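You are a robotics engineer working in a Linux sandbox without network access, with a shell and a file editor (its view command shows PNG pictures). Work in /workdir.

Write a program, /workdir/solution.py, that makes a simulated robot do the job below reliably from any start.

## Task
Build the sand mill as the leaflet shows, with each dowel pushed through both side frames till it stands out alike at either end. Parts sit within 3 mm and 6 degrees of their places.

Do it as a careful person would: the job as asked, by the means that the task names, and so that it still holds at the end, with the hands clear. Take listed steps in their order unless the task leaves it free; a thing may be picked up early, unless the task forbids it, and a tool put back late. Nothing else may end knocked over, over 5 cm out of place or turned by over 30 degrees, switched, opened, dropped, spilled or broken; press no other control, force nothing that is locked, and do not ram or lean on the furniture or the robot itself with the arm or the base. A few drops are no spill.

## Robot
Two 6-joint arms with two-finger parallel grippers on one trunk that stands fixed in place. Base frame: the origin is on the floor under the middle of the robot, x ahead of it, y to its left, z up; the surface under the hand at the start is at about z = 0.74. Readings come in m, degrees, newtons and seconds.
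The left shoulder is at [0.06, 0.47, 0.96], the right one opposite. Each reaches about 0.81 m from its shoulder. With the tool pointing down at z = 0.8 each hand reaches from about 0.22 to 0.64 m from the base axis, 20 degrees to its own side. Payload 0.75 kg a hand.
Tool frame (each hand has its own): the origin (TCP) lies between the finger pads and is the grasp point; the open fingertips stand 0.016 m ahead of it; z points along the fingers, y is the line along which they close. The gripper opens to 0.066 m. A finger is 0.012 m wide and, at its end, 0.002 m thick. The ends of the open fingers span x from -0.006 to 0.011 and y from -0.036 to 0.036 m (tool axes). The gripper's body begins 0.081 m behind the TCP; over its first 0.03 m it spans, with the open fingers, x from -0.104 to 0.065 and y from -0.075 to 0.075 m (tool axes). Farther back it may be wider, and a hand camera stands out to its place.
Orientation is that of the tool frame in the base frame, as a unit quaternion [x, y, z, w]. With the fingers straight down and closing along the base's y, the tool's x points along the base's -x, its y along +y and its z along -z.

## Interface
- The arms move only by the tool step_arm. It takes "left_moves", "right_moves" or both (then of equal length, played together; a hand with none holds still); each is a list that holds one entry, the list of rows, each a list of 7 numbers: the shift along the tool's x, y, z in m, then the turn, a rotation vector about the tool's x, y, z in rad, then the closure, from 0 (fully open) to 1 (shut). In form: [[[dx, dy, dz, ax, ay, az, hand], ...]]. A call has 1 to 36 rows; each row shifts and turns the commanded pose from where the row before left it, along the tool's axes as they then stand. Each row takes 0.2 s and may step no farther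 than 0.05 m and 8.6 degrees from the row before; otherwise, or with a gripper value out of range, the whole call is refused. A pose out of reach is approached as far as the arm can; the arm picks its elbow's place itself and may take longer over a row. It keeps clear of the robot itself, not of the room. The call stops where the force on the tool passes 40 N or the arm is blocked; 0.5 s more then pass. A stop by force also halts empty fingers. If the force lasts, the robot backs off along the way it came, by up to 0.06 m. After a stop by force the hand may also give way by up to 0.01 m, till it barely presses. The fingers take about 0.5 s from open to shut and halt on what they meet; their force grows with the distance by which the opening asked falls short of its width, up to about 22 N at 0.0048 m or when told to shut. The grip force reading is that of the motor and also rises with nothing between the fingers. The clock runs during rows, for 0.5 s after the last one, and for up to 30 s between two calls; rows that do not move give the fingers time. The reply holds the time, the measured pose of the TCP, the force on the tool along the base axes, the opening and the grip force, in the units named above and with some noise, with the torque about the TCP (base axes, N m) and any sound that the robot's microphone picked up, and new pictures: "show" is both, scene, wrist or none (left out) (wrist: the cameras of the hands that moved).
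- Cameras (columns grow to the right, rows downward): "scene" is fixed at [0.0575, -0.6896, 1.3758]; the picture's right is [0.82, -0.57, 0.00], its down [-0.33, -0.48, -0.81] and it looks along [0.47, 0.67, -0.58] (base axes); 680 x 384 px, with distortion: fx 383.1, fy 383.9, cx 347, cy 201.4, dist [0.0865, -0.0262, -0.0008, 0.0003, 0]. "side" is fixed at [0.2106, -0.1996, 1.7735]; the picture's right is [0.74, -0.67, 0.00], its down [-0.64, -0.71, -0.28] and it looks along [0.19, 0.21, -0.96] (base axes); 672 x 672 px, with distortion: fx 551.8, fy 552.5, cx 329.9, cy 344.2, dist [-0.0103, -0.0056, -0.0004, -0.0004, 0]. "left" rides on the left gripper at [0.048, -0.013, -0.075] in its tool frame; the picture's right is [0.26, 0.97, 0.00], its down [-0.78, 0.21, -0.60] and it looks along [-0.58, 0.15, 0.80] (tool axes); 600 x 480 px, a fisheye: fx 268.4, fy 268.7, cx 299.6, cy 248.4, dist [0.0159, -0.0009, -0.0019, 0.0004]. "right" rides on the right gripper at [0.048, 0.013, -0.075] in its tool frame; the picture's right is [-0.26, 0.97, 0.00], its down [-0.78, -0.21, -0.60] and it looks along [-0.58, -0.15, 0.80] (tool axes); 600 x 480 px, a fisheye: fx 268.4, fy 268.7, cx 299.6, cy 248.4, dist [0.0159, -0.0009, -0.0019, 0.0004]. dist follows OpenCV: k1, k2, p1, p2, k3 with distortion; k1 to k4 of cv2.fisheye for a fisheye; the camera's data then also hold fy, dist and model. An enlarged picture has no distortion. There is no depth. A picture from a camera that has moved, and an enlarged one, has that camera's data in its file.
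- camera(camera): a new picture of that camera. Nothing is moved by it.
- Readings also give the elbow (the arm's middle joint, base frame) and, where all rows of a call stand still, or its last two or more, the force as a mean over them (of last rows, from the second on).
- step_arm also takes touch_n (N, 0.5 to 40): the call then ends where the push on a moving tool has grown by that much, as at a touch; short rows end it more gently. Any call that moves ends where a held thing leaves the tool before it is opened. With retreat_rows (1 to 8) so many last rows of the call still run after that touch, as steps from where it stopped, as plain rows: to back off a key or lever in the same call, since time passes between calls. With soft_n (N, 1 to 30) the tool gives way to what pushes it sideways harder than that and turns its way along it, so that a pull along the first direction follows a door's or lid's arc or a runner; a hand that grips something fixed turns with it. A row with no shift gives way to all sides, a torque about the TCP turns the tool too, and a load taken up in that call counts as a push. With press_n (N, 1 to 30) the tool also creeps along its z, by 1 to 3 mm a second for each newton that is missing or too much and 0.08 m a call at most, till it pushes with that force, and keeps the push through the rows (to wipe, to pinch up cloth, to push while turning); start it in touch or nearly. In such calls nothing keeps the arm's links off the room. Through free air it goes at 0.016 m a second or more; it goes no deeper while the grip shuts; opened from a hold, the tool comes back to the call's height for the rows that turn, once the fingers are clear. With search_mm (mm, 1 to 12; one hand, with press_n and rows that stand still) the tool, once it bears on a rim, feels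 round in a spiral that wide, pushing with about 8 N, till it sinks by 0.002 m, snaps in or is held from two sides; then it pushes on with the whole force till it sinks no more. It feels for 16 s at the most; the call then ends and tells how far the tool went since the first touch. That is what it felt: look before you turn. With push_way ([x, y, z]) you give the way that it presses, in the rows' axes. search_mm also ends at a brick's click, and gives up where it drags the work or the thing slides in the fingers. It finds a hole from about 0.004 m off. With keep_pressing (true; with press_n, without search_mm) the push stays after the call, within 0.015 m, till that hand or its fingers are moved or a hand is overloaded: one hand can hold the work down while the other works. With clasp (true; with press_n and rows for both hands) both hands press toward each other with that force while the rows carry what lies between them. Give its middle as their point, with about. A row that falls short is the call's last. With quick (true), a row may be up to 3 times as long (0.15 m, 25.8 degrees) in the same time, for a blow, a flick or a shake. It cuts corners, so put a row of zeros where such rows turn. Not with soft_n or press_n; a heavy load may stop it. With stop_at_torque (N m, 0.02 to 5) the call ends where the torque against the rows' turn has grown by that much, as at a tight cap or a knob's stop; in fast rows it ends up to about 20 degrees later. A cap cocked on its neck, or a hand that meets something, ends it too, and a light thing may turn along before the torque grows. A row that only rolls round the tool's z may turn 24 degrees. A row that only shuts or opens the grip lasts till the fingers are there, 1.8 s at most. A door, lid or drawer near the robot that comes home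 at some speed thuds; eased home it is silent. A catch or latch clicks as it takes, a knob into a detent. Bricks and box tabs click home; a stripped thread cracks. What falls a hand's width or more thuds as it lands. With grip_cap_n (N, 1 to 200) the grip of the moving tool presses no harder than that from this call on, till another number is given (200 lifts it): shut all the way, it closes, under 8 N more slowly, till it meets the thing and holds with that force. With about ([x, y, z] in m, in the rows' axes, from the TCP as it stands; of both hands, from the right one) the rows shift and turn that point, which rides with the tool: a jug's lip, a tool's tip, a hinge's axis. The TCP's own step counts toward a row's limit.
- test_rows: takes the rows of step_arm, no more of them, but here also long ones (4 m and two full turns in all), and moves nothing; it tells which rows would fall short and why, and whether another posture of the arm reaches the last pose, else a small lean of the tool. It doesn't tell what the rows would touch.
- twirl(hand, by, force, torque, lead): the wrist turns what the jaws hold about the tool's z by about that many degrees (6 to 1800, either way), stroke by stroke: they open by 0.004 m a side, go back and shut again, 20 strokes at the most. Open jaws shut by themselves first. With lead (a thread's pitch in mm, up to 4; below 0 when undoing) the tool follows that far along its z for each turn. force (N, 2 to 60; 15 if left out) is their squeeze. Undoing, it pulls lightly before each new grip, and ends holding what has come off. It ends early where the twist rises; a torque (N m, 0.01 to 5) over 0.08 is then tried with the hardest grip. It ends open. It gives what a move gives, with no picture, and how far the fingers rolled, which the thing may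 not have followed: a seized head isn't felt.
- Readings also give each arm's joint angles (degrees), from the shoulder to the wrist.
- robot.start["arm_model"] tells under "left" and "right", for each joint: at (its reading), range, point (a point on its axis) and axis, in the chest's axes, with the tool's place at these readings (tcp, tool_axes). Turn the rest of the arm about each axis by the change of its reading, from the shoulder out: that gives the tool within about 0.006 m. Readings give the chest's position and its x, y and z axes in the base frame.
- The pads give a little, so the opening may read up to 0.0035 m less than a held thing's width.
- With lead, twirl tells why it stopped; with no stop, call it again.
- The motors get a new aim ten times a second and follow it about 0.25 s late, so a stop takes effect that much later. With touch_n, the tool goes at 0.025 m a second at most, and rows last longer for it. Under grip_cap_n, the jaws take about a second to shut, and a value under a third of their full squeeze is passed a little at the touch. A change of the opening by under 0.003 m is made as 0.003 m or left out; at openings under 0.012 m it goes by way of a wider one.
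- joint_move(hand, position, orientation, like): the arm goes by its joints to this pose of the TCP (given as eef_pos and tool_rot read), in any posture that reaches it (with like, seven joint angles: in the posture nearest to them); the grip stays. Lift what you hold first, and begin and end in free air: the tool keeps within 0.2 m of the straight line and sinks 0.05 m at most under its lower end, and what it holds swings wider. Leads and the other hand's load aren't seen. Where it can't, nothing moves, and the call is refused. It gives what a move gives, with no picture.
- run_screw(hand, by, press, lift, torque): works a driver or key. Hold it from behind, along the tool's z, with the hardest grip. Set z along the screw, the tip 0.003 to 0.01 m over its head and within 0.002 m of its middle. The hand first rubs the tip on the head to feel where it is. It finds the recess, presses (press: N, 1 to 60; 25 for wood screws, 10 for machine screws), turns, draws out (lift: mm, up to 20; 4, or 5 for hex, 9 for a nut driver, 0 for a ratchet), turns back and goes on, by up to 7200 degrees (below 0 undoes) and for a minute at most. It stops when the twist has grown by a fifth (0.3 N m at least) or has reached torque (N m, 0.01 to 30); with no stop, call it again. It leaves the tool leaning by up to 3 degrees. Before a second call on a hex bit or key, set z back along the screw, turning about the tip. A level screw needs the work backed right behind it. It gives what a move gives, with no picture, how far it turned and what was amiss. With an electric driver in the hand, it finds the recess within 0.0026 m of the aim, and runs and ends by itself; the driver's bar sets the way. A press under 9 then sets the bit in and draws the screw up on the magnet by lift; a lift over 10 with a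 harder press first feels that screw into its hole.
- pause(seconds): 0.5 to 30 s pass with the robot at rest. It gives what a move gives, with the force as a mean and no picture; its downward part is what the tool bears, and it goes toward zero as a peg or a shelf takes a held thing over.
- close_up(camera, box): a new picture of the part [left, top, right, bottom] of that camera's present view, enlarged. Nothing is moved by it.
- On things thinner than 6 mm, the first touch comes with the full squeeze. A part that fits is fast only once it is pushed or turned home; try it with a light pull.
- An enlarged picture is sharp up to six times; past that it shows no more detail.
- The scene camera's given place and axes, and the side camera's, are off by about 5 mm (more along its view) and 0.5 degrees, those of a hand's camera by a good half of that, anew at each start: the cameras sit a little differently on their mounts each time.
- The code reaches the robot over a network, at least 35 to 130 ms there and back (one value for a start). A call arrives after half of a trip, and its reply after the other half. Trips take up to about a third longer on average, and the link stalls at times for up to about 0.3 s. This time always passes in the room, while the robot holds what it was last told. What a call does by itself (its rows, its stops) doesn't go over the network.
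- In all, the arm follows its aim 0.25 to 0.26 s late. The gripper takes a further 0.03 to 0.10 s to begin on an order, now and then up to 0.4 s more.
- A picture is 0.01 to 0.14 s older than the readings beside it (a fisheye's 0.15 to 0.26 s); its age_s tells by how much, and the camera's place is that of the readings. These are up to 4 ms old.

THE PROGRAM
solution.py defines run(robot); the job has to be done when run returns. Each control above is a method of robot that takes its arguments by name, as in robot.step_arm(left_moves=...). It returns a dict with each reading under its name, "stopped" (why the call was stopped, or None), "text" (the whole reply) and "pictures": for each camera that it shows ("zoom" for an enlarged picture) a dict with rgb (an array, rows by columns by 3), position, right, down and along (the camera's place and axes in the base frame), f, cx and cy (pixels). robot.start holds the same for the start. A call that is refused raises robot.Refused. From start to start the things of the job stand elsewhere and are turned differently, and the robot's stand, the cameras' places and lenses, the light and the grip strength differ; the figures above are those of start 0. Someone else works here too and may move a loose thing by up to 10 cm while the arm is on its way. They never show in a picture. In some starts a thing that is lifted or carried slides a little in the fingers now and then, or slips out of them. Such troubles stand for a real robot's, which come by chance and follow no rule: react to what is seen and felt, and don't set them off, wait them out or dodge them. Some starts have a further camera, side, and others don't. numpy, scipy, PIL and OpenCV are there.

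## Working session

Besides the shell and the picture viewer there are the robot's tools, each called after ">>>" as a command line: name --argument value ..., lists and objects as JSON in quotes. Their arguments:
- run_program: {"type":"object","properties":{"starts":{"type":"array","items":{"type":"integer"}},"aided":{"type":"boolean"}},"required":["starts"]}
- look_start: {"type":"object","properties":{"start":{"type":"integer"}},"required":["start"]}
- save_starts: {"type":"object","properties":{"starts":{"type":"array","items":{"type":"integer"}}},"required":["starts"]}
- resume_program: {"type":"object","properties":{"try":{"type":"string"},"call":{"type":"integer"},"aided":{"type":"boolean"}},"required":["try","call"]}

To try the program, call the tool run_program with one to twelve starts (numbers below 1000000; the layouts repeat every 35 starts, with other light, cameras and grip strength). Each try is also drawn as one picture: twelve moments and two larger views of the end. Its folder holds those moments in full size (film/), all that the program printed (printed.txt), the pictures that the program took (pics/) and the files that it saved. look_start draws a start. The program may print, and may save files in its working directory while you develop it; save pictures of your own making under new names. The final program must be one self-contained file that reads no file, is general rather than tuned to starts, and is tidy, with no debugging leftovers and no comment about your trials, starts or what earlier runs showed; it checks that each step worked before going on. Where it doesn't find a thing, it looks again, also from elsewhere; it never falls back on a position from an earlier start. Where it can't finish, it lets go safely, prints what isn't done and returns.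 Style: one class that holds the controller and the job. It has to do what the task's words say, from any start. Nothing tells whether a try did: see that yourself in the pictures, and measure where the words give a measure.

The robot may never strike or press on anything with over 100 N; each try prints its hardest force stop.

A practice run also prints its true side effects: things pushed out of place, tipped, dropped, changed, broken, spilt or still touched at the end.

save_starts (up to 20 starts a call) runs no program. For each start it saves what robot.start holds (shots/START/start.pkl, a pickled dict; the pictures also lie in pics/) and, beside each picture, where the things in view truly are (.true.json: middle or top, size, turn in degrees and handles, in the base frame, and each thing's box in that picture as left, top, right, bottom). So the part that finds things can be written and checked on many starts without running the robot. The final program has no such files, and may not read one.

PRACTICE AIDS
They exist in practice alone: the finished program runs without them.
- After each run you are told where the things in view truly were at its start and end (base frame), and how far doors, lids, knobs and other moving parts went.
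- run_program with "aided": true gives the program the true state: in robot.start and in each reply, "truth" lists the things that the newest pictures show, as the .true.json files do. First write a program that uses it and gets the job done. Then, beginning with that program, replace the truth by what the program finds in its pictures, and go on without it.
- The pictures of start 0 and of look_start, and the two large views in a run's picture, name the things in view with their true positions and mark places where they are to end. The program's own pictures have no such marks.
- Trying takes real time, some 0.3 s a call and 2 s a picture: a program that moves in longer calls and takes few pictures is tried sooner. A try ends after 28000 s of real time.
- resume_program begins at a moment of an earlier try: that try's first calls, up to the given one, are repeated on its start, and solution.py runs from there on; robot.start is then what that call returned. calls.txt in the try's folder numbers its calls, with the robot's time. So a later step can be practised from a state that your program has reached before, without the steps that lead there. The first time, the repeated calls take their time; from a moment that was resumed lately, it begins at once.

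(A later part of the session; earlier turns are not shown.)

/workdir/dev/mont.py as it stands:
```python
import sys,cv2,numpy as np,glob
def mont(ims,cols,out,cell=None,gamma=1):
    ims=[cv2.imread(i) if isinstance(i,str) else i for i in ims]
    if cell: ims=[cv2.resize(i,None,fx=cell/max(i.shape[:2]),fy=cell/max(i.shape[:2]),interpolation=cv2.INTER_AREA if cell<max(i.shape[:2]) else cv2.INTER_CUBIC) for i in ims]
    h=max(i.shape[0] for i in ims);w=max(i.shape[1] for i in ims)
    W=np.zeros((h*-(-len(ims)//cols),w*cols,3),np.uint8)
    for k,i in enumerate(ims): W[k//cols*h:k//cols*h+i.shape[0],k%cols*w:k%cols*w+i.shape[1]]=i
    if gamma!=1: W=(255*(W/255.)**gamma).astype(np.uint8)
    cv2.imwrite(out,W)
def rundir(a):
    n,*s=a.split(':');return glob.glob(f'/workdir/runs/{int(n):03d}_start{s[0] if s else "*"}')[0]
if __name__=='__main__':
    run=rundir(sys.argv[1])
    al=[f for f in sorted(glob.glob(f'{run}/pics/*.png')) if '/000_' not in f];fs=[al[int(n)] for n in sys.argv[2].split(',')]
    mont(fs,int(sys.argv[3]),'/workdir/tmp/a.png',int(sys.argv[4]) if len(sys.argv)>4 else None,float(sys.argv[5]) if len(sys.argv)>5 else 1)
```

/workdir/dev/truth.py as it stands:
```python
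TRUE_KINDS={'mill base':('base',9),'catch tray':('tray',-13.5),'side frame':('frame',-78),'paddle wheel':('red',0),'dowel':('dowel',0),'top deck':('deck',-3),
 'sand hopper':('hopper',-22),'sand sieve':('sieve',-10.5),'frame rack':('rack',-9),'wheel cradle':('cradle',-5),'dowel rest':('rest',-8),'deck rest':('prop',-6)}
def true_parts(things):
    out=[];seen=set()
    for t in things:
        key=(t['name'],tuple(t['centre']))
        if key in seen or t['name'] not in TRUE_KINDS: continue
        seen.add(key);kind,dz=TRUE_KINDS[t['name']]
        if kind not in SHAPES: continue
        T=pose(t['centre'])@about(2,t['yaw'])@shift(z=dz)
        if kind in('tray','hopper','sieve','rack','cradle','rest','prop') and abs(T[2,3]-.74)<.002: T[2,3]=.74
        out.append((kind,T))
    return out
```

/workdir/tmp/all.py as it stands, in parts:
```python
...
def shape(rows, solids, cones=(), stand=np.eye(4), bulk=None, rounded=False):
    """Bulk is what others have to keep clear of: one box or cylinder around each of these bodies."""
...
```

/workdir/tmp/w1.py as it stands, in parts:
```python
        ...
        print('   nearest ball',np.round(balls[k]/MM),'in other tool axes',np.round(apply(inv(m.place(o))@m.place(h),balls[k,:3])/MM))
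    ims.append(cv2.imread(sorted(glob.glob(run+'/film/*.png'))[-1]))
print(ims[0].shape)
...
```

View /workdir/tmp/a.png

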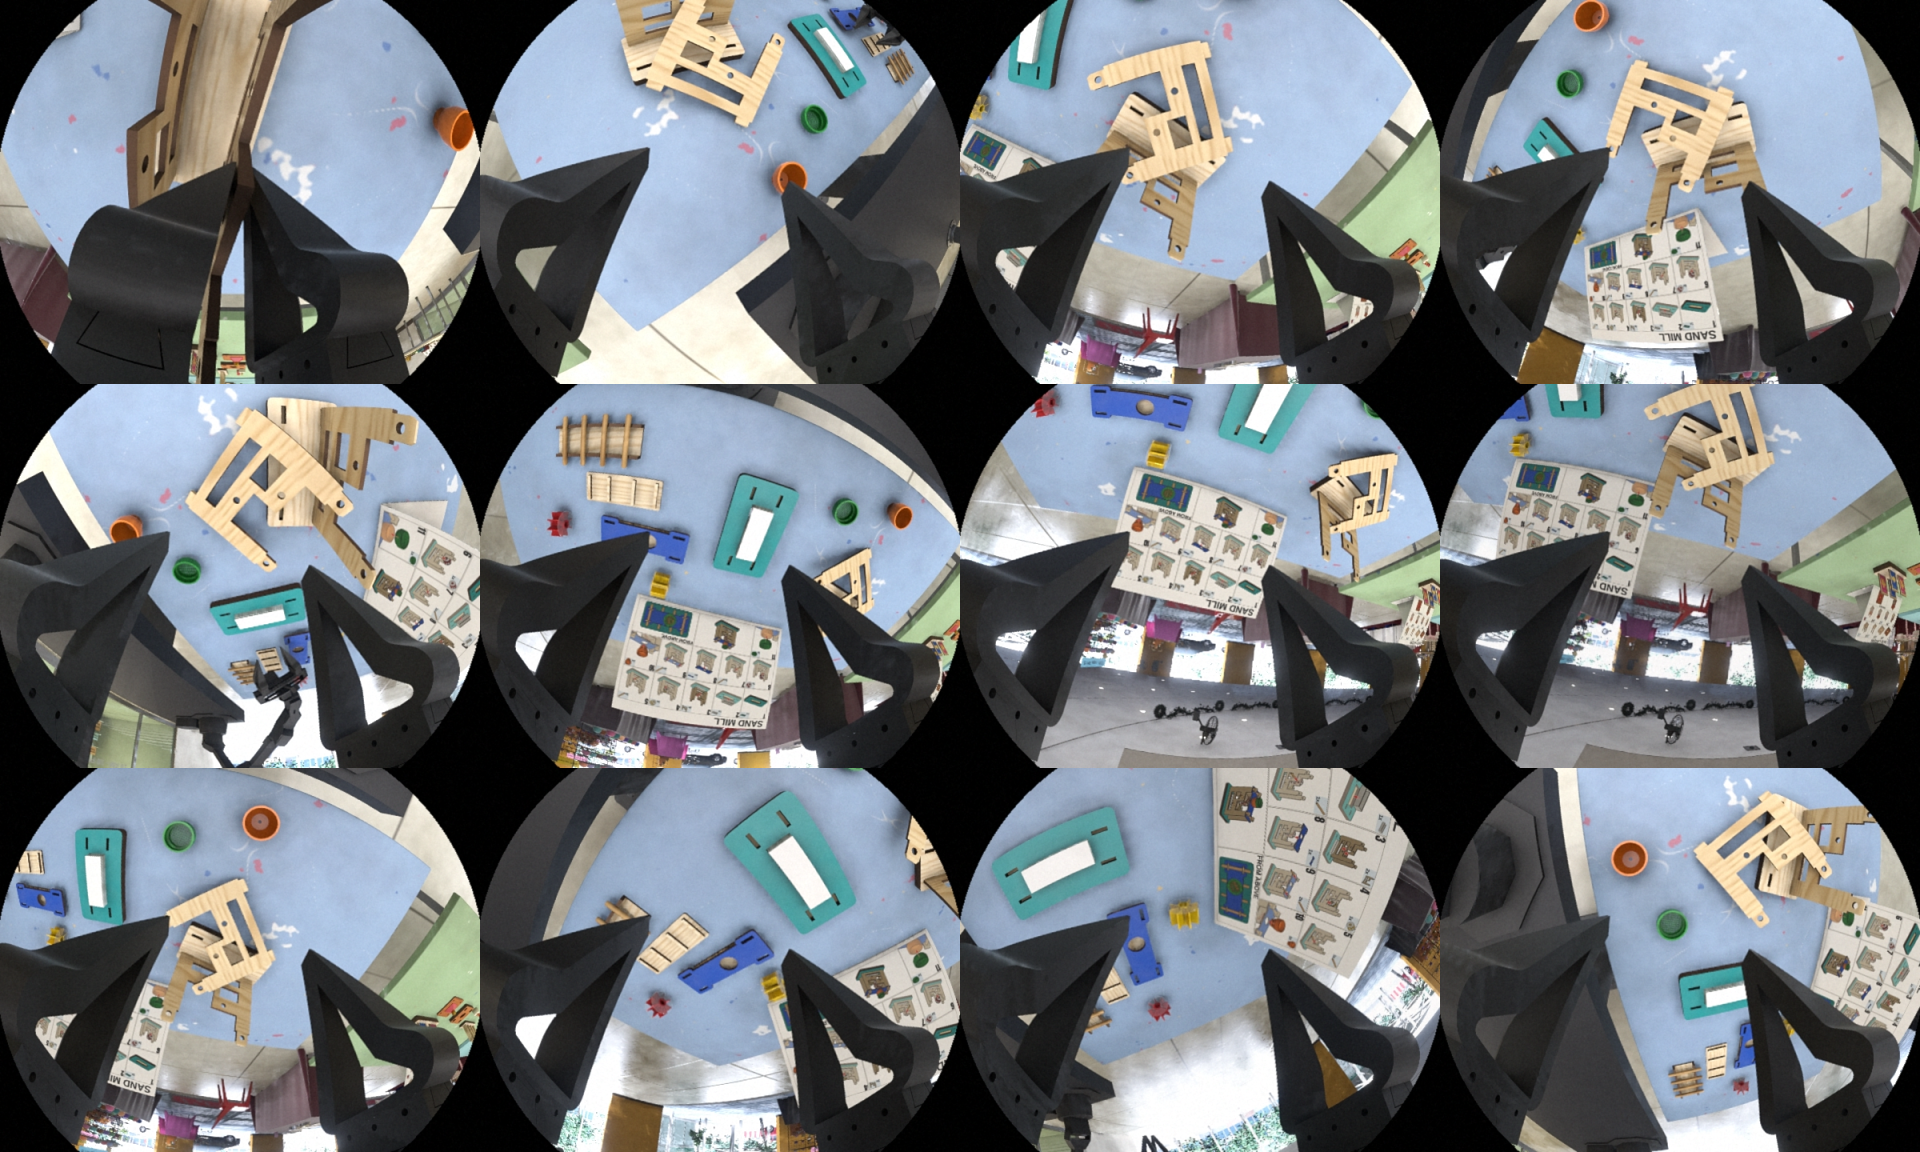

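```bash
cd /workdir; python3 - <<'E'
import sys; sys.path.insert(0,'dev')
from mont import mont
r='runs/078_start1046/pics/'
mont([r+n+'.png' for n in '034_left 046_left 053_zoom 058_left 083_left 089_zoom 092_left 098_left 106_left 109_left 114_left 117_right 118_left 119_right 124_zoom 127_left 132_left 141_zoom 150_right 160_zoom 170_left 181_zoom 186_right 198_left'.split()],6,'tmp/a.png',330)
E
ls runs/078_start1046/film
```

```text
00_0s.png
01_24s.png
02_69s.png
03_94s.png
04_121s.png
05_158s.png
06_189s.png
07_240s.png
08_301s.png
09_374s.png
10_447s.png
11_545s.png
```

View /workdir/tmp/a.png

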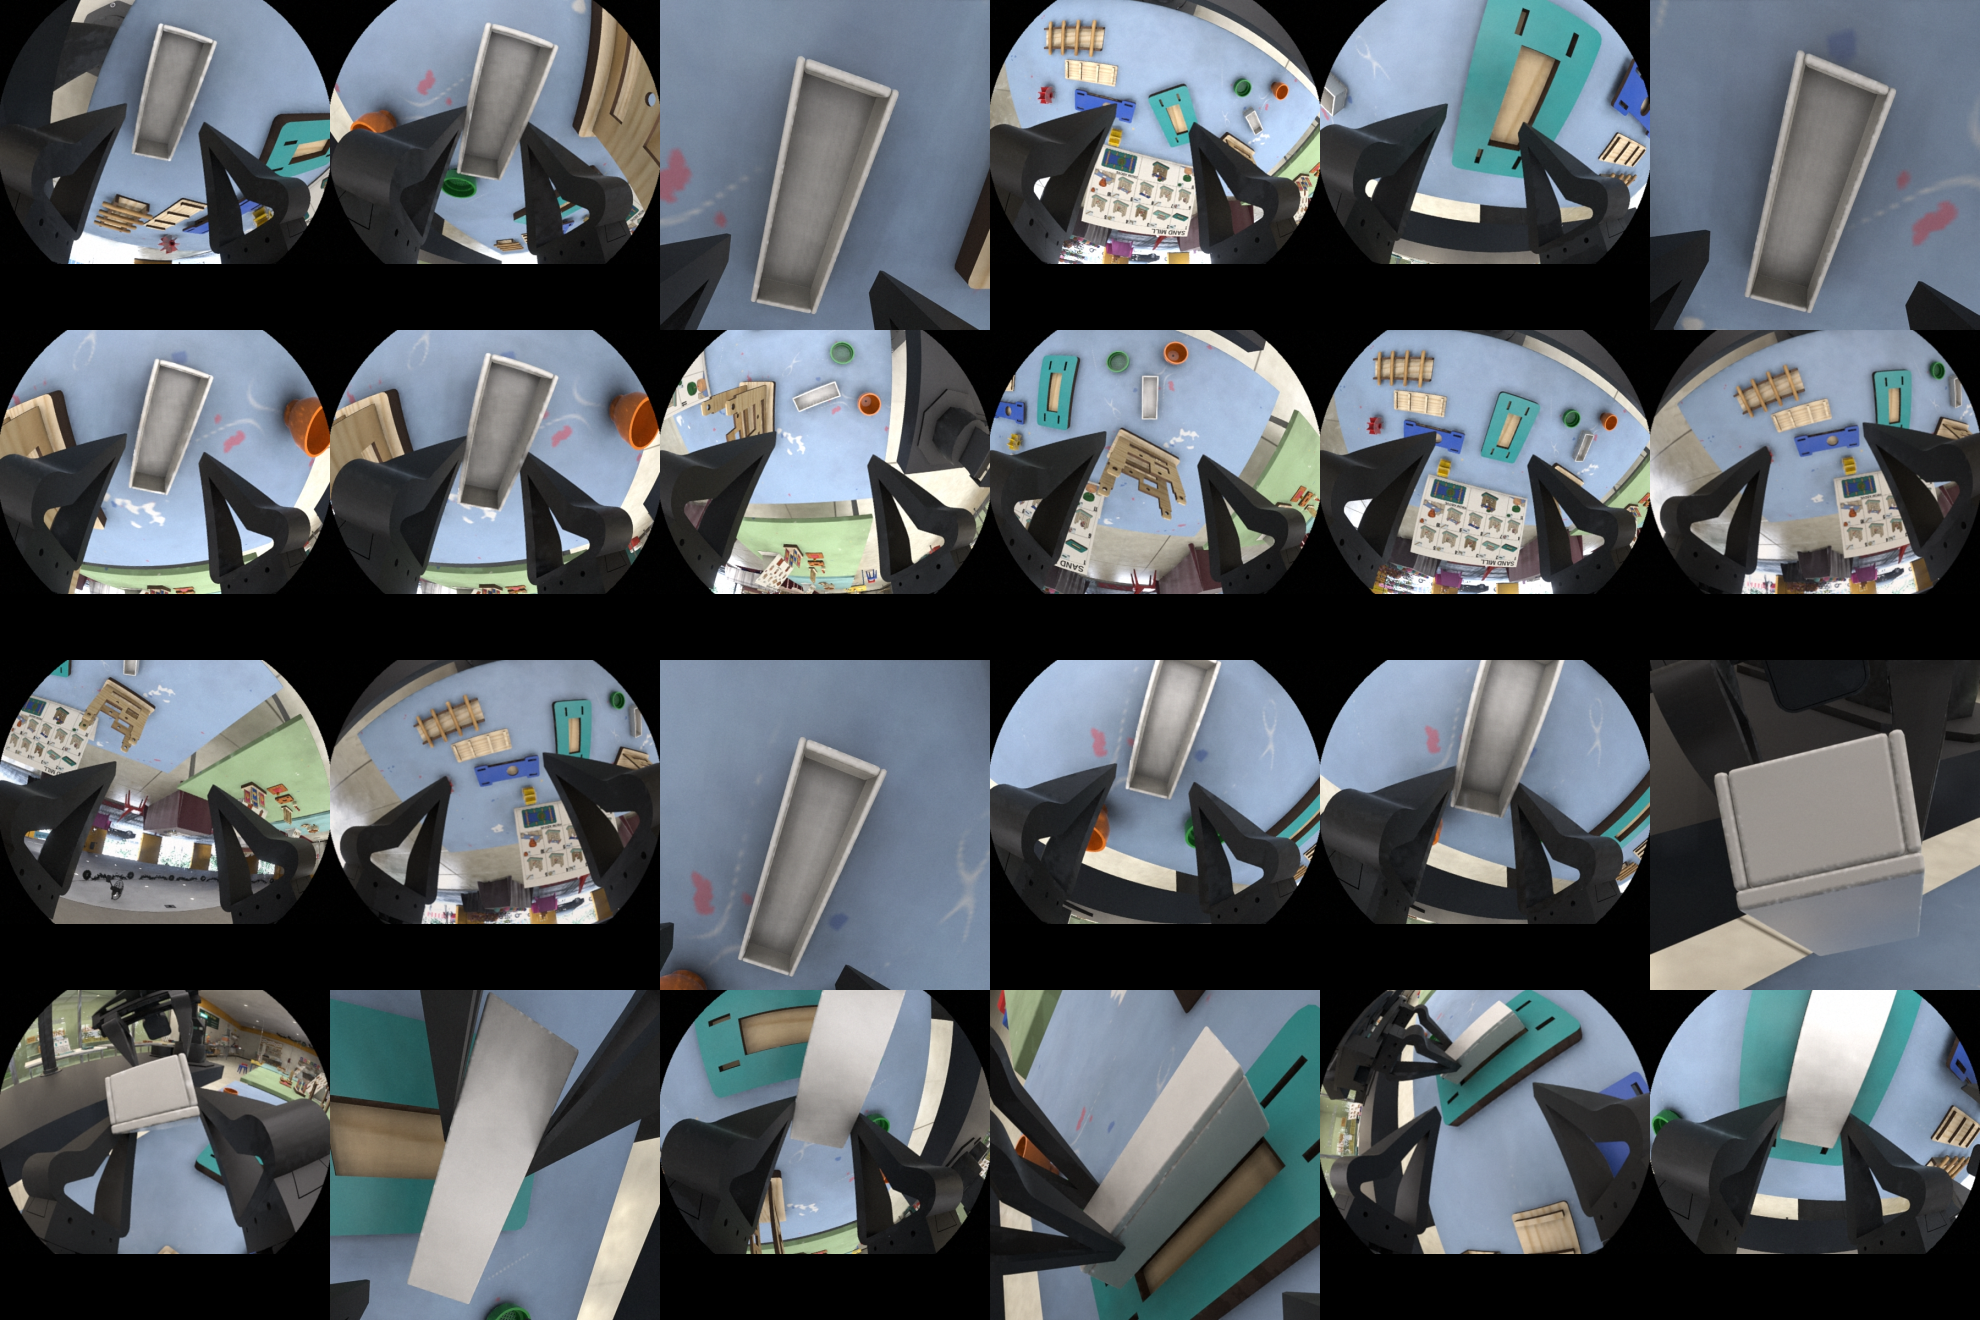

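```bash
cd /workdir; grep -a "FOUND tray" runs/*/log.txt | python3 -c "
import sys,re,numpy as np
from scipy.spatial.transform import Rotation as R
for l in sys.stdin:
    g=re.search(r'\[(\d+) \d+s\] FOUND (\w+) \[([^\]]*)\] *(\S*)',l)
    if not g: continue
    v=np.array(g[3].split(),float);up=R.from_rotvec(np.radians(v[3:])).as_matrix()[2,2]
    if int(g[1])>30 or up<.9: print(l.split(':')[0],g[1],v[:3],round(up,2),g[4])
"
python3 - <<'E'
import sys,glob,cv2; sys.path.insert(0,'dev')
from mont import mont
ims=[]
for d in sorted(glob.glob('runs/076_*')+glob.glob('runs/078_*')):
    fs=sorted(glob.glob(d+'/film/*.png'));im=cv2.imread(fs[-1])
    h,w=im.shape[:2];im=cv2.resize(im[int(.25*h):int(.9*h),int(.3*w):int(.8*w)],None,fx=1.5,fy=1.5,interpolation=cv2.INTER_CUBIC)
    cv2.putText(im,d[-4:],(5,25),0,.9,(0,255,255),2);ims.append(im)
mont(ims,4,'tmp/a.png',500)
E
sed -n 57,195p src/h_handle.py; sed -n 214,262p src/i_job.py; cat dev/x_all.py; grep -n "pics.pkl\|PICS" -r dev/*.py | head
```

```text
runs/036_start0/log.txt 38 [372.7 171.4 739.5] 1.0 7.0
runs/036_start0/log.txt 68 [388.3 143.8 743.7] 0.99 11.2
runs/039_start37/log.txt 86 [359.  207.7 764.5] -1.0 7.7
runs/039_start37/log.txt 194 [ 602.5 -304.1  767.3] -1.0 4.0
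runs/039_start37/log.txt 311 [ 485.  -275.8  766.7] -1.0 5.2
runs/040_start52/log.txt 80 [420.4 -45.5 768.5] -1.0 5.3
runs/040_start52/log.txt 132 [432.1  52.2 751.6] 0.96 8.2
runs/074_start1024/log.txt 87 [ 487.1 -184.2  760.3] -0.06 7.4
runs/074_start1025/log.txt 133 [345.4  61.8 740.4] 1.0 9.4
runs/075_start1031/log.txt 113 [ 433.9 -282.8  747.9] 0.98 5.9
runs/075_start1033/log.txt 217 [ 424.2 -266.1  763.3] -0.13 10.4
    def grip(self, hand, name, hold, grasp, askew=np.eye(4)):
        """Goes to a part, looking at it on the way in, and shuts the fingers on it."""
        width = HOLDS[self.kind[name]]["width"][hold]
        opening = min(width + SLACK, FULL_OPENING)
        back = self.joints(hand, self.place(name) @ grasp @ shift(z=-60))
        wide = self.gaps(hand, back, self.obstacles(hand), FULL_OPENING) > 8 * MM
        self.set_opening(hand, FULL_OPENING if wide else opening)
        self.go(hand, back, self.parent[name] not in HANDS)
        if not self.look(hand, name, close=True)[0]:
            raise Setback(f"the {name} isn't where it was", name)
        self.set_opening(hand, opening)
        self.line(hand, self.place(name) @ grasp @ shift(z=-20), 0.5)
        if self.look(hand, name)[0] is False:
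            raise Setback(f"the {name} isn't where it was", name)
        self.trim(hand, self.place(name) @ grasp, 1.5)
        self.set_opening(hand, 0, 4)
        if not width - 5 < self.opening[hand] < width + 7:
            raise Setback(f"the fingers missed the {name}", name)
        self.attach(name, hand)
        self.hold[hand], self.gripped[hand] = hold, self.opening[hand]
        square = grasp @ inv(askew)
        self.local[name] = exp(log(self.local[name] @ square) * [1, 0, 1, 0, 1, 0]) @ inv(square)
        self.loosen(name, spread(1, 1.5))
        if name in self.dowels and grasp[1, 3] > 0:
            self.turn_round(name)

    def check_hold(self, hand, mm=1.0, degrees=1.5):
        """Measures anew how the part lies in the fingers."""
        name = self.held(hand)
        self.loosen(name, self.slip(name, mm, degrees))
        if self.look(hand, name)[0] is False:
            raise Setback(f"the {name} has slipped", name)

    def pick(self, hand, name, hold, grasp, askew):
        self.clear_for(hand, self.place(name) @ grasp @ shift(z=[0, -60]), FULL_OPENING)
        self.grip(hand, name, hold, grasp, askew)
        height = self.place(name)[2, 3] + LIFT
        for _ in range(2):
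            if self.place(name)[2, 3] < height - 7 * MM:
                self.line(hand, pose((height - self.place(name)[2, 3]) * Z) @ self.place(hand), 0.2, False)
                self.check_hold(hand, 2, 3)

    def draw_back(self, hand, length):
        """Draws the tool straight back by so many millimetres, or as far as the arm can."""
        tools = self.place(hand) @ shift(z=-np.linspace(0, length, 12))
        q = self.joints(hand, tools)
        reach = np.cumprod(np.abs(np.diff(q, axis=0)).max(1) < 15 * DEG).sum()
        self.line(hand, tools[reach], 0.4)

    def let_go(self, hand, parent, back=50, steady=None):
        """Opens the fingers and draws them back. Loose between them, a part is first steadied at that pose."""
        name, width = self.held(hand), self.opening[hand] + 1
        tool = None if steady is None else self.bring(hand, steady)
        self.attach(name, parent)
        if steady is not None:
            self.set_opening(hand, width + 3.5)
            self.trim(hand, pose(2 * MM * Z) @ tool, 1.0, 0.1)
            self.local[name] = inv(self.place(parent)) @ steady
        self.set_opening(hand, width + SLACK, 3)
        self.draw_back(hand, back)
        self.loosen(name, spread(0.7, 1))

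    def hand_over(self, giver, value):
        """Passes a part to the other hand, in the air over the table."""
        name, taker = self.held(giver), OTHER[giver]
        kind, boxes = self.kind[name], self.obstacles(but=[name])
        cost = self.passes(kind, giver, inv(self.local[name]), self.opening[giver] + 1, value[taker])
        best = np.argsort(cost, None)[:min(24, np.isfinite(cost).sum())]
        turns, takes = np.unravel_index(best, cost.shape)
        grasps = symmetries(kind, 15)[turns] @ HOLDS[kind]["tool"][takes]
        places = pose(self.dice.uniform((0.26, -0.25, 0.8), (0.55, 0.25, 1.1), (12000, 3)),
                      Rotation.random(12000, self.dice).as_matrix())
        giving = self.joints(giver, places @ inv(self.local[name]) @ shift(z=[[0], [-50]]))
        ease = strain(giving).mean(0) + 0.3 * np.nan_to_num(np.abs(giving[0] - self.q[giver]).max(1))
        some = np.argsort(ease)[:min(2000, np.isfinite(ease).sum())]
        places, giving = places[some], giving[:, some]
        taking = self.joints(taker, places[:, None] @ grasps @ shift(z=[[[0]], [[-60]]]))
        total = (ease[some] + 0.8 * self.load_risk(giver, giving[0]))[:, None] + strain(taking).mean(0) + cost.ravel()[best]
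        total += 0.2 * np.nan_to_num(np.abs(taking[0] - PARKED[taker]).max(-1))
        total += np.where(np.abs(taking[0] - taking[1]).max(-1) < 30 * DEG, 0, np.inf)
        order = np.argsort(total, None)[:min(3000, np.isfinite(total).sum())]
        for first in range(0, len(order), 100):
            k, g = np.unravel_index(order[first:first + 100], total.shape)
            gap = np.minimum(self.gaps(giver, giving[:, k], boxes), self.gaps(taker, taking[:, k, g], boxes, FULL_OPENING))
            clear = np.flatnonzero(gap.min(0) > 1.3 * CLEARANCE)
            if len(clear):
                k, g = k[clear[0]], g[clear[0]]
                break
        else:
            raise Setback(f"the {name} can't be passed on")
        self.clear_for(giver, self.tool(giver, giving[:, k]), None)
        self.go(giver, giving[0, k])
        self.check_hold(giver)
        self.grip(taker, name, takes[g], grasps[g])
        self.set_opening(giver, self.opening[giver] + SLACK + 1, 3)
        self.draw_back(giver, 50)
        self.check_hold(taker, 2, 4)

    def fetch(self, name, value, direct=False):
        """Gets a part into a hand in one of the holds that are worth most; unless it has to be direct, if need be
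        by way of a handier place on the table. Gives the hand."""
        kind, free = self.kind[name], [hand for hand in HANDS if self.held(hand) in (None, name)]
        ahead = self.with_passes(kind, value, 2 * (len(free) - 1))
        if self.parent[name] not in HANDS:
            cost, hand, *grasp = self.best_grasp(name, ahead, free)
            if np.isinf(cost) and len(free) < 2:
                self.empty_hands()
                return self.fetch(name, value, direct)
            if np.isinf(cost) and not direct and np.isfinite([*value.values()]).any():
                self.put_aside(name, min(HANDS, key=lambda h: value[h].min()))
                return self.fetch(name, value, True)
            if np.isinf(cost):
                raise Setback(f"the {name} is out of reach", name)
            self.pick(hand, name, *grasp)
        for rounds in (1, 0) if len(free) == 2 else ():
            hand = self.parent[name]
            if self.hold[hand] is None or value[hand][self.hold[hand]] > ahead[hand][self.hold[hand]]:
                ahead = self.with_passes(kind, value, rounds)
                self.hand_over(hand, ahead)
        return self.parent[name]

    def move(self, name, spots, costs=0):
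        """Sets a part down on the table, at the handiest of these poses."""
        hand = self.fetch(name, self.worth(name, spots, LIFT * Z, extra=costs), True)
        goals = spots[:, None] @ symmetries(self.kind[name])
        cost = self.efforts(hand, self.bring(hand, goals), self.opening[hand] + 1, np.reshape(costs, (-1, 1)),
                            self.obstacles(but=[name]), LIFT * Z)
        if np.isinf(cost.min()):
            self.hold[hand] = None
            raise Setback(f"there is no room to set the {name} down")
        goal = goals[np.unravel_index(cost.argmin(), cost.shape)]
        tools = self.bring(hand, shift(z=[0, 35]) @ goal)
        self.clear_for(hand, tools, None)
        self.go(hand, self.joints(hand, tools[1]))
        self.check_hold(hand)
        self.line(hand, self.bring(hand, shift(z=7) @ goal), 0.3)
        self.line(hand, self.bring(hand, shift(z=-1) @ goal), 0.1, False)
        self.let_go(hand, None)
        self.ground(name, 12)
    def seat(self, name, target, depth, mates, parent, force=4):
        """Sets a part straight down into its place, which it enters by that many millimetres."""
        away = (depth + 20) * MM * Z
        self.empty_hands(but=name)
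        hand = self.fetch(name, self.worth(name, target()[None], away))
        turn = self.turn_costs(hand, target(), away)[0][0]
        tools = self.bring(hand, shift(z=[0, depth + 20]) @ target() @ turn)
        self.clear_for(hand, tools, None)
        self.go(hand, self.joints(hand, tools[1]))
        self.check_hold(hand)
        self.watch(OTHER[hand], apply(target(), SHAPES[self.kind[name]]["points"].mean(0) / 2), [name, *mates],
                   hand_shapes(hand, tools[0], self.opening[hand] + SLACK))
        if self.look(OTHER[hand], *mates, name, close=True)[0] is False:
            raise Setback(f"the {mates[0]} isn't where it was", mates[0])
        for _ in range(3):
            self.line_up(hand, lambda: target() @ turn, -Z, depth + 6, mates)
            if self.advance(hand, lambda: target() @ turn, depth):
                self.press(hand, -force * Z)
            self.jostled()
            self.loosen(name, self.slip(name, 2, 1.5))
            for eye in (hand, OTHER[hand]):
                self.look(eye, *mates, name)
            if self.offset(name, target() @ turn, -Z)[1] < 3:
                break
            self.line(hand, shift(z=8) @ self.place(hand), 0.15, False)
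        else:
            self.hold[hand] = None
            raise Setback(f"the {name} didn't go in")
        self.let_go(hand, parent, steady=target() @ turn if name in self.frames else None)
        self.fitted[name] = target
        self.jostled(0.7, 1.5)
        self.look(OTHER[hand], *mates, name, close=True)
        self.check_seat(name)
        if name in self.frames:
            lean = exp(-self.lean(name) * LEANING)
            self.add(name, "base", inv(self.place("base")) @ target() @ lean, spread(0.15, 0.08) + np.outer(LEANING, LEANING))
        self.settle()

    def check_seat(self, *names):
        """Makes sure that these parts sit in their places; one that doesn't seem to is measured again from close by."""
        def amiss():
            off = inv(self.fitted[name]()) @ self.place(name)
            return norm(off[:3, 3]) > 2.8 * MM or off[2, 2] < np.cos(5 * DEG)

        self.examine(*names)
        for name in names:
            if amiss():
                self.loosen(name, self.jolt(name))
                self.inspect(name)
exec(open('/workdir/dev/harness.py').read())
def dump():
    for n,v in(('matches',MATCHES),('pics',PICS),('servo',SERVO)): pickle.dump(v,open(n+'.pkl','wb'))
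def checkpoint(name):
    f=getattr(SandMill,name)
    def g(self,*a,**k):
        try: return f(self,*a,**k)
        finally: save(self,f'{SPY.n}_{name}');dump()
    setattr(SandMill,name,g)
for _n in('survey','place_base','seat','axle','pin','recover'): checkpoint(_n)
def run(robot):
    m,tag=begin(robot)
    try:
        done=m.build();m.finish()
        print('DONE' if done else 'NOT DONE',list(m.fitted),'t',SPY.t,'calls',SPY.n,'cpu',time.process_time())
    except Exception as e:
        print('FAILED',repr(e));say(traceback.format_exc())
    dump()
dev/harness.py:59:PICS={}
dev/harness.py:63:    PICS[SPY.pic]={k:v for k,v in picture.items() if k!='rgb'}|{'table':self.table_tone[hand],'hand':hand,'eye':self.place(hand+' camera')}
dev/refind.py:7:    P=pickle.load(open(run+'/pics.pkl','rb'));out=[]
dev/show.py:8:    p=pickle.load(open(run+'/pics.pkl','rb'))[n];p['rgb']=cv2.imread(fs[n-1])[:,:,::-1].copy();return p
dev/x_all.py:3:    for n,v in(('matches',MATCHES),('pics',PICS),('servo',SERVO)): pickle.dump(v,open(n+'.pkl','wb'))
dev/x_jam.py:3:    for n,v in(('matches',MATCHES),('pics',PICS),('servo',SERVO)): pickle.dump(v,open(n+'.pkl','wb'))
```

View /workdir/tmp/a.png

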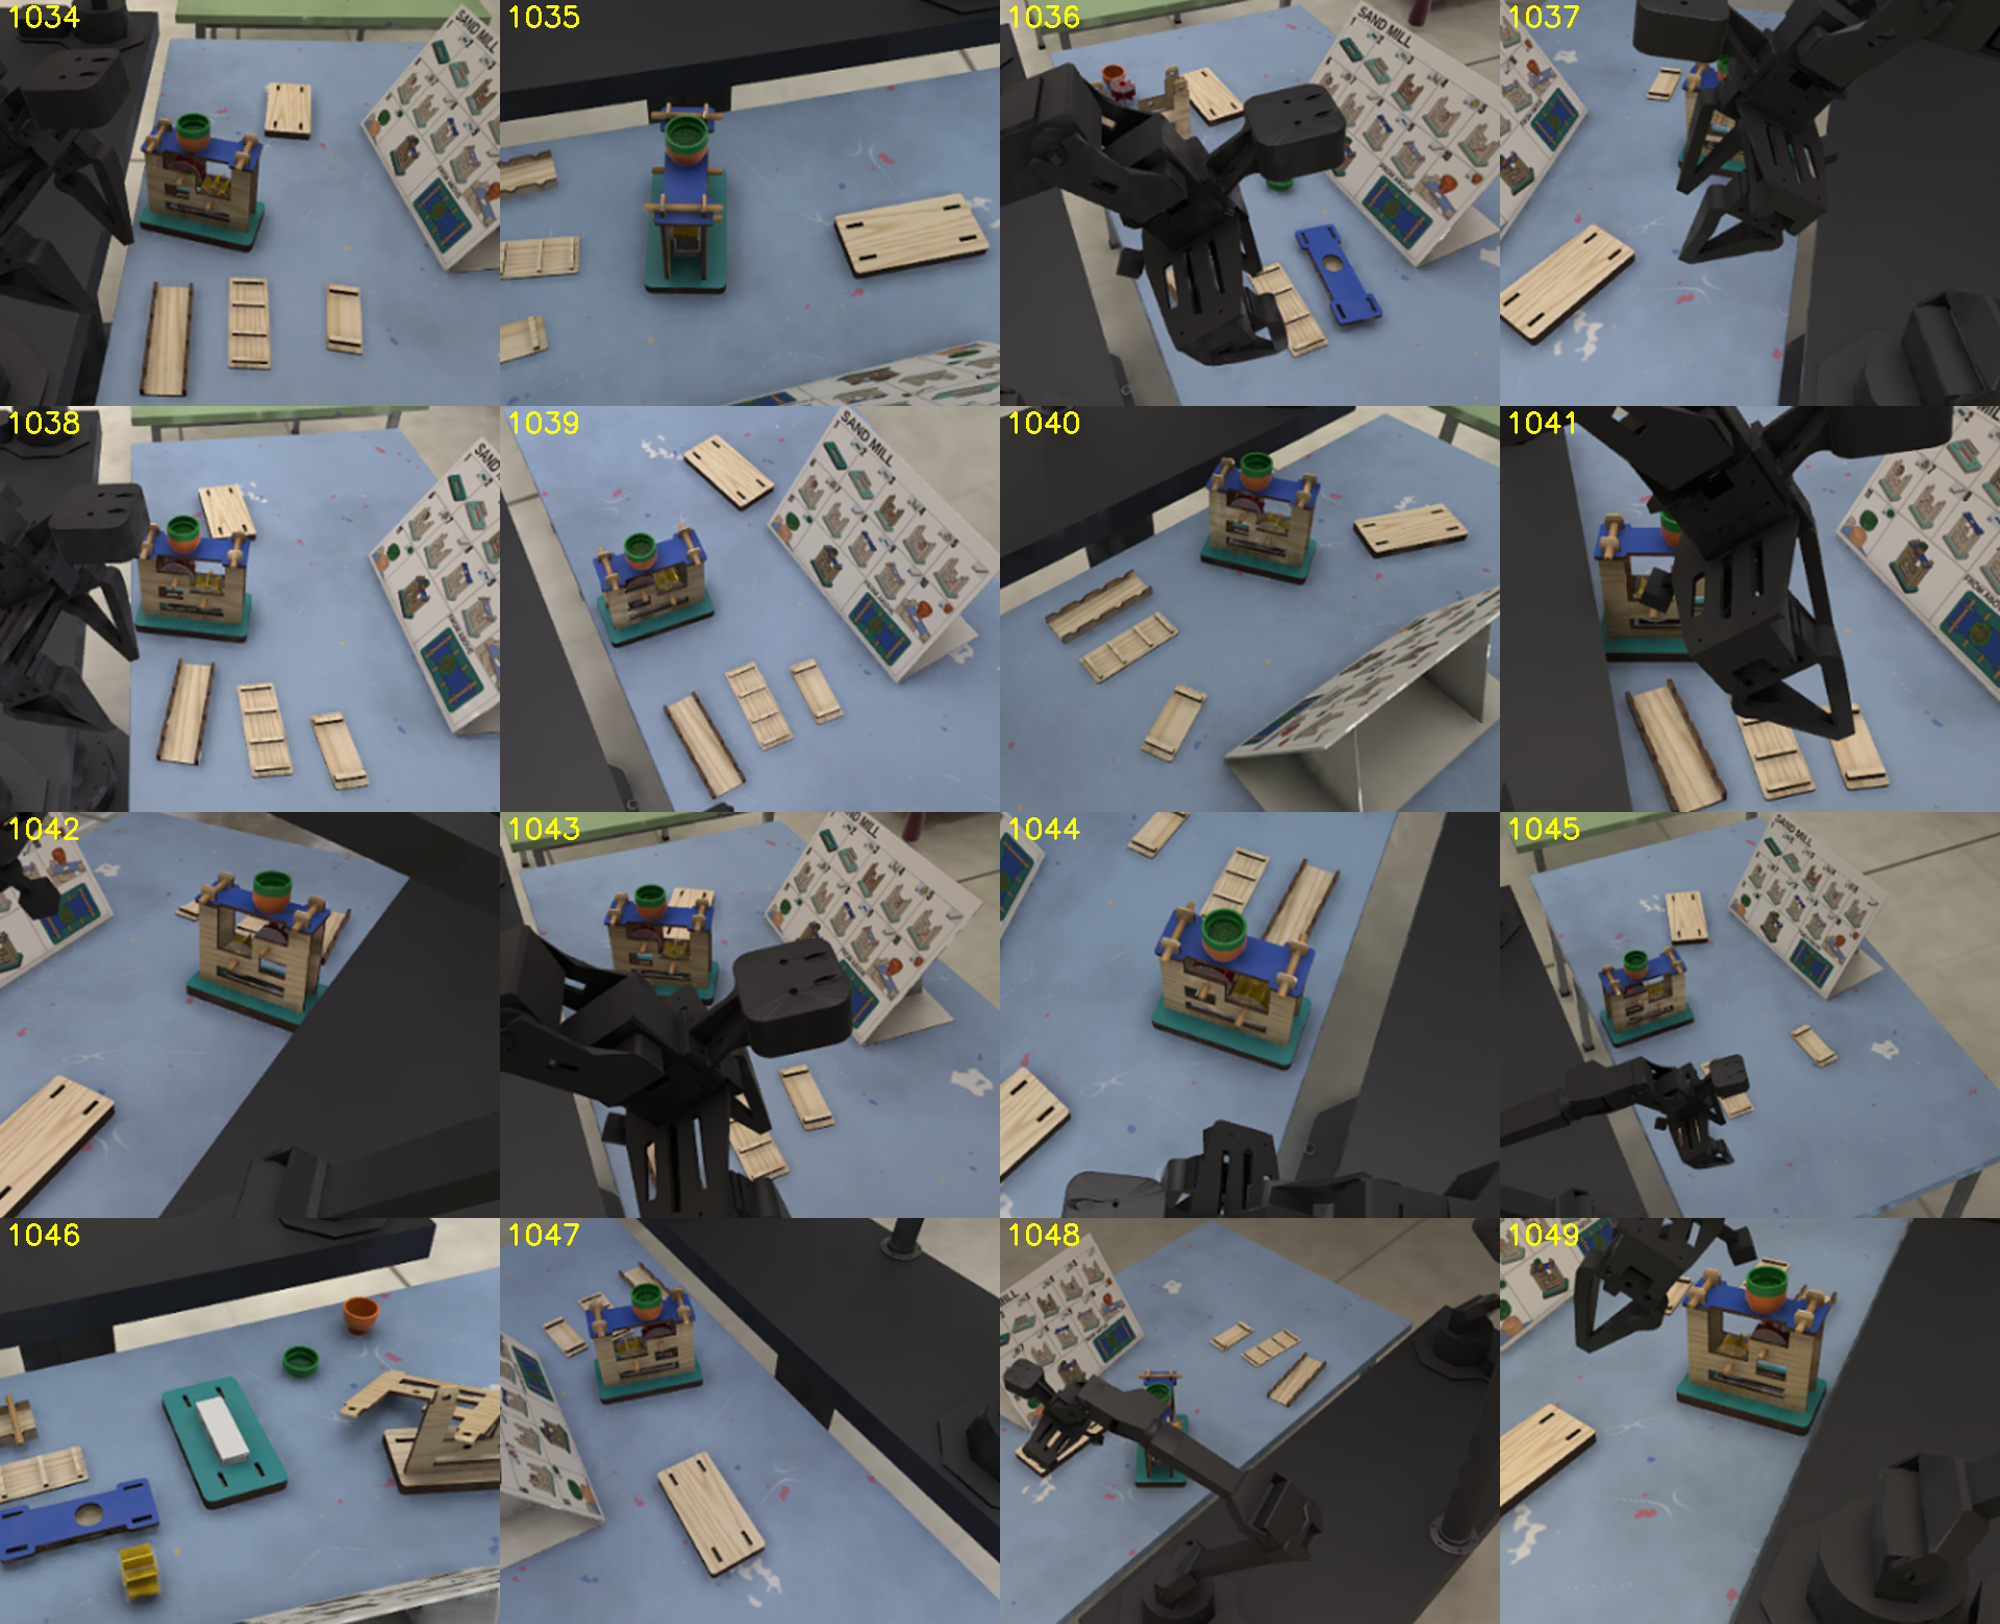

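```bash
cd /workdir; export OMP_NUM_THREADS=1 OPENBLAS_NUM_THREADS=1; cat > dev/trays.py <<'E'
"""trays.py RUN..: for each try, the hand-camera picture that shows most white inside the base"""
import sys,glob,cv2,numpy as np; sys.path.insert(0,'/workdir/dev')
from mont import mont
ims=[]
for d in sorted(sum((glob.glob(f'/workdir/runs/{r}_*') for r in sys.argv[1:]),[])):
    fs=sorted((f for f in glob.glob(d+'/pics/*.png') if f.endswith(('left.png','right.png'))),key=lambda f:int(f.split('/')[-1].split('_')[0]))[2:110];best=[]
    for f in fs:
        im=cv2.imread(f,cv2.IMREAD_REDUCED_COLOR_4);h=cv2.cvtColor(im,cv2.COLOR_BGR2HSV)
        teal=np.uint8((h[...,0]>72)&(h[...,0]<97)&(h[...,1]>70)&(h[...,2]>60))
        n,l,s,_=cv2.connectedComponentsWithStats(cv2.morphologyEx(teal,cv2.MORPH_CLOSE,np.ones((3,3),np.uint8)))
        if n<2: continue
        k=1+s[1:,4].argmax();hull=np.zeros_like(teal);cv2.fillConvexPoly(hull,cv2.convexHull(np.argwhere(l==k)[:,::-1].copy()),1)
        best.append((((h[...,1]<45)&(h[...,2]>90)&(hull>0)).sum()*(s[k,4]>.3*hull.sum()),f))
    top=max(b[0] for b in best);f=[b[1] for b in best if b[0]>.6*top][-1];im=cv2.imread(f)[:400,50:550].copy()
    cv2.putText(im,d[-4:]+' '+f.split('/')[-1][:3],(5,390),0,1.3,(0,255,255),3);ims.append(im)
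mont(ims,6 if len(ims)>12 else 4,'/workdir/tmp/a.png',330 if len(ims)>12 else 450)
E
python3 dev/trays.py 076 078; sed -n 40,100p dev/harness.py
```

```text
    setattr(SandMill,name,g)
def state(self,out,hand,*a,**k):
    say('   ->',hand,'tcp',self.place(hand)[:3,3]/MM,'open %.1f'%self.opening[hand],'F',self.reply[hand+'_ft_force'],'grip',self.reply[hand+'_finger_force'])
for _n in('go','watch','pick','check_hold','let_go','hand_over','fetch','line_up','push_home','nudge','brace','settle','examine','move','seat','axle','pin','put_aside','survey','find','review','recover','withdraw','clear_site','place_base','finish','resume','pull_out','take_up','gauge','survey_anew','check_seat','lay_down','empty_hands','step_aside'): wrap(_n)
for _n in('grip','press'): wrap(_n,state)
_trim=SandMill.trim
def trim(self,hand,T,*a,**k):
    d=mmdeg(inv(T)@self.place(hand));_trim(self,hand,T,*a,**k);say('  trim',hand,d,'->',mmdeg(inv(T)@self.place(hand)))
SandMill.trim=trim
_match=SandMill.match
def match(self,picture,name):
    cam=picture['hand']+' camera';guess=inv(self.place(cam))@self.place(name);doubt=self.doubt(name,cam)+MODEL_ERROR
    screens=self.screens(picture['hand'],self.place(cam),but=[name])
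    jolt=self.jolt(name);out=_match(self,picture,name);f=self.last_fit
    MATCHES.append(dict(pic=picture['number'],name=name,kind=self.kind[name],guess=guess,doubt=doubt,jolt=jolt,out=out,pose=f and f['pose'],
        screens=[(next(k for k,v in FORMS.items() if v['solids'] is s),T,m) for s,T,m in screens]))
    say(f"  m{len(MATCHES)-1} p{picture['number']} {picture['hand'][0]}{'' if picture.get('model')=='fisheye' else 'z'} {name}: {out}",*([f"{'WIDE' if f.get('jolted') else ''} sh {f['share']:.2f}/{f['weakest']:.2f} n {f['count']} sur {f.get('surprise',0):.0f}",mmdeg(inv(guess)@f['pose'])] if f else []))
    return out
SandMill.match=match
PICS={}
_develop=SandMill.develop
def develop(self,hand,picture):
    out=_develop(self,hand,picture);out['number']=SPY.pic
    PICS[SPY.pic]={k:v for k,v in picture.items() if k!='rgb'}|{'table':self.table_tone[hand],'hand':hand,'eye':self.place(hand+' camera')}
    return out
SandMill.develop=develop
FORMS=dict(SHAPES,f1=FINGERS[1],f2=FINGERS[-1],pl=PALMS['left'],pr=PALMS['right'],link=LINK)
SERVO=[]
_send=SandMill.send
def send(self,aims,**k):
    before=dict(self.q);_send(self,aims,**k)
    for h,p in aims.items(): SERVO.append(dict(n=SPY.n,hand=h,q0=before[h],q1=self.q[h],aims=backward(p),load=self.held(h),by=[f.name for f in traceback.extract_stack() if f.name in('trim','line','go','press','set_opening','send','play')][0]))
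SandMill.send=send
def save(m,tag):
    pickle.dump(({k:v for k,v in m.__dict__.items() if k not in('robot','last_fit','fitted','lens','reply')}|{'fitted':list(m.fitted)},SPY.n,tag),open(f'state_{tag}.pkl','wb'));say('SAVED',tag)
def start_number(): return int(os.getcwd().split('start')[-1].split('_')[0])
def begin(robot):
    global SPY
    SPY=Spy(robot);SPY.dog(robot.start.get('truth') or [])
    if robot.start['t']>0:
        d,SPY.n,tag=pickle.load(open(open('/workdir/tmp/resume.txt').read().strip(),'rb'))
        m=SandMill.__new__(SandMill);m.shunned={h:[] for h in HANDS};m.__dict__.update(d);m.robot=SPY;m.take(robot.start)
        return m,tag
    return SandMill(SPY),None
def steps(m,tag,todo):
    names=[n for n,_ in todo]
    try:
        for n,f in todo[names.index(tag)+1 if tag else 0:]:
            f();save(m,n)
    except Exception as e:
        print('FAILED',repr(e));say(traceback.format_exc())
    pickle.dump(MATCHES,open('matches.pkl','wb'));pickle.dump(SERVO,open('servo.pkl','wb'))
def truth_init(m):
    import tools_layout
    d=os.getcwd();os.chdir('/workdir');P=true_parts(tools_layout.things(int(d.split('start')[-1].split('_')[0])%35));os.chdir(d);n={}
    for kind,T in P:
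        n[kind]=n.get(kind,0)+1
        m.add(kind+(f' {n[kind]}' if kind in('frame','dowel','red') else ''),None,T,spread((1,1,.3),(.3,.3,1)),kind)

def status(m):
    B=inv(m.place('base'));out=[]
```

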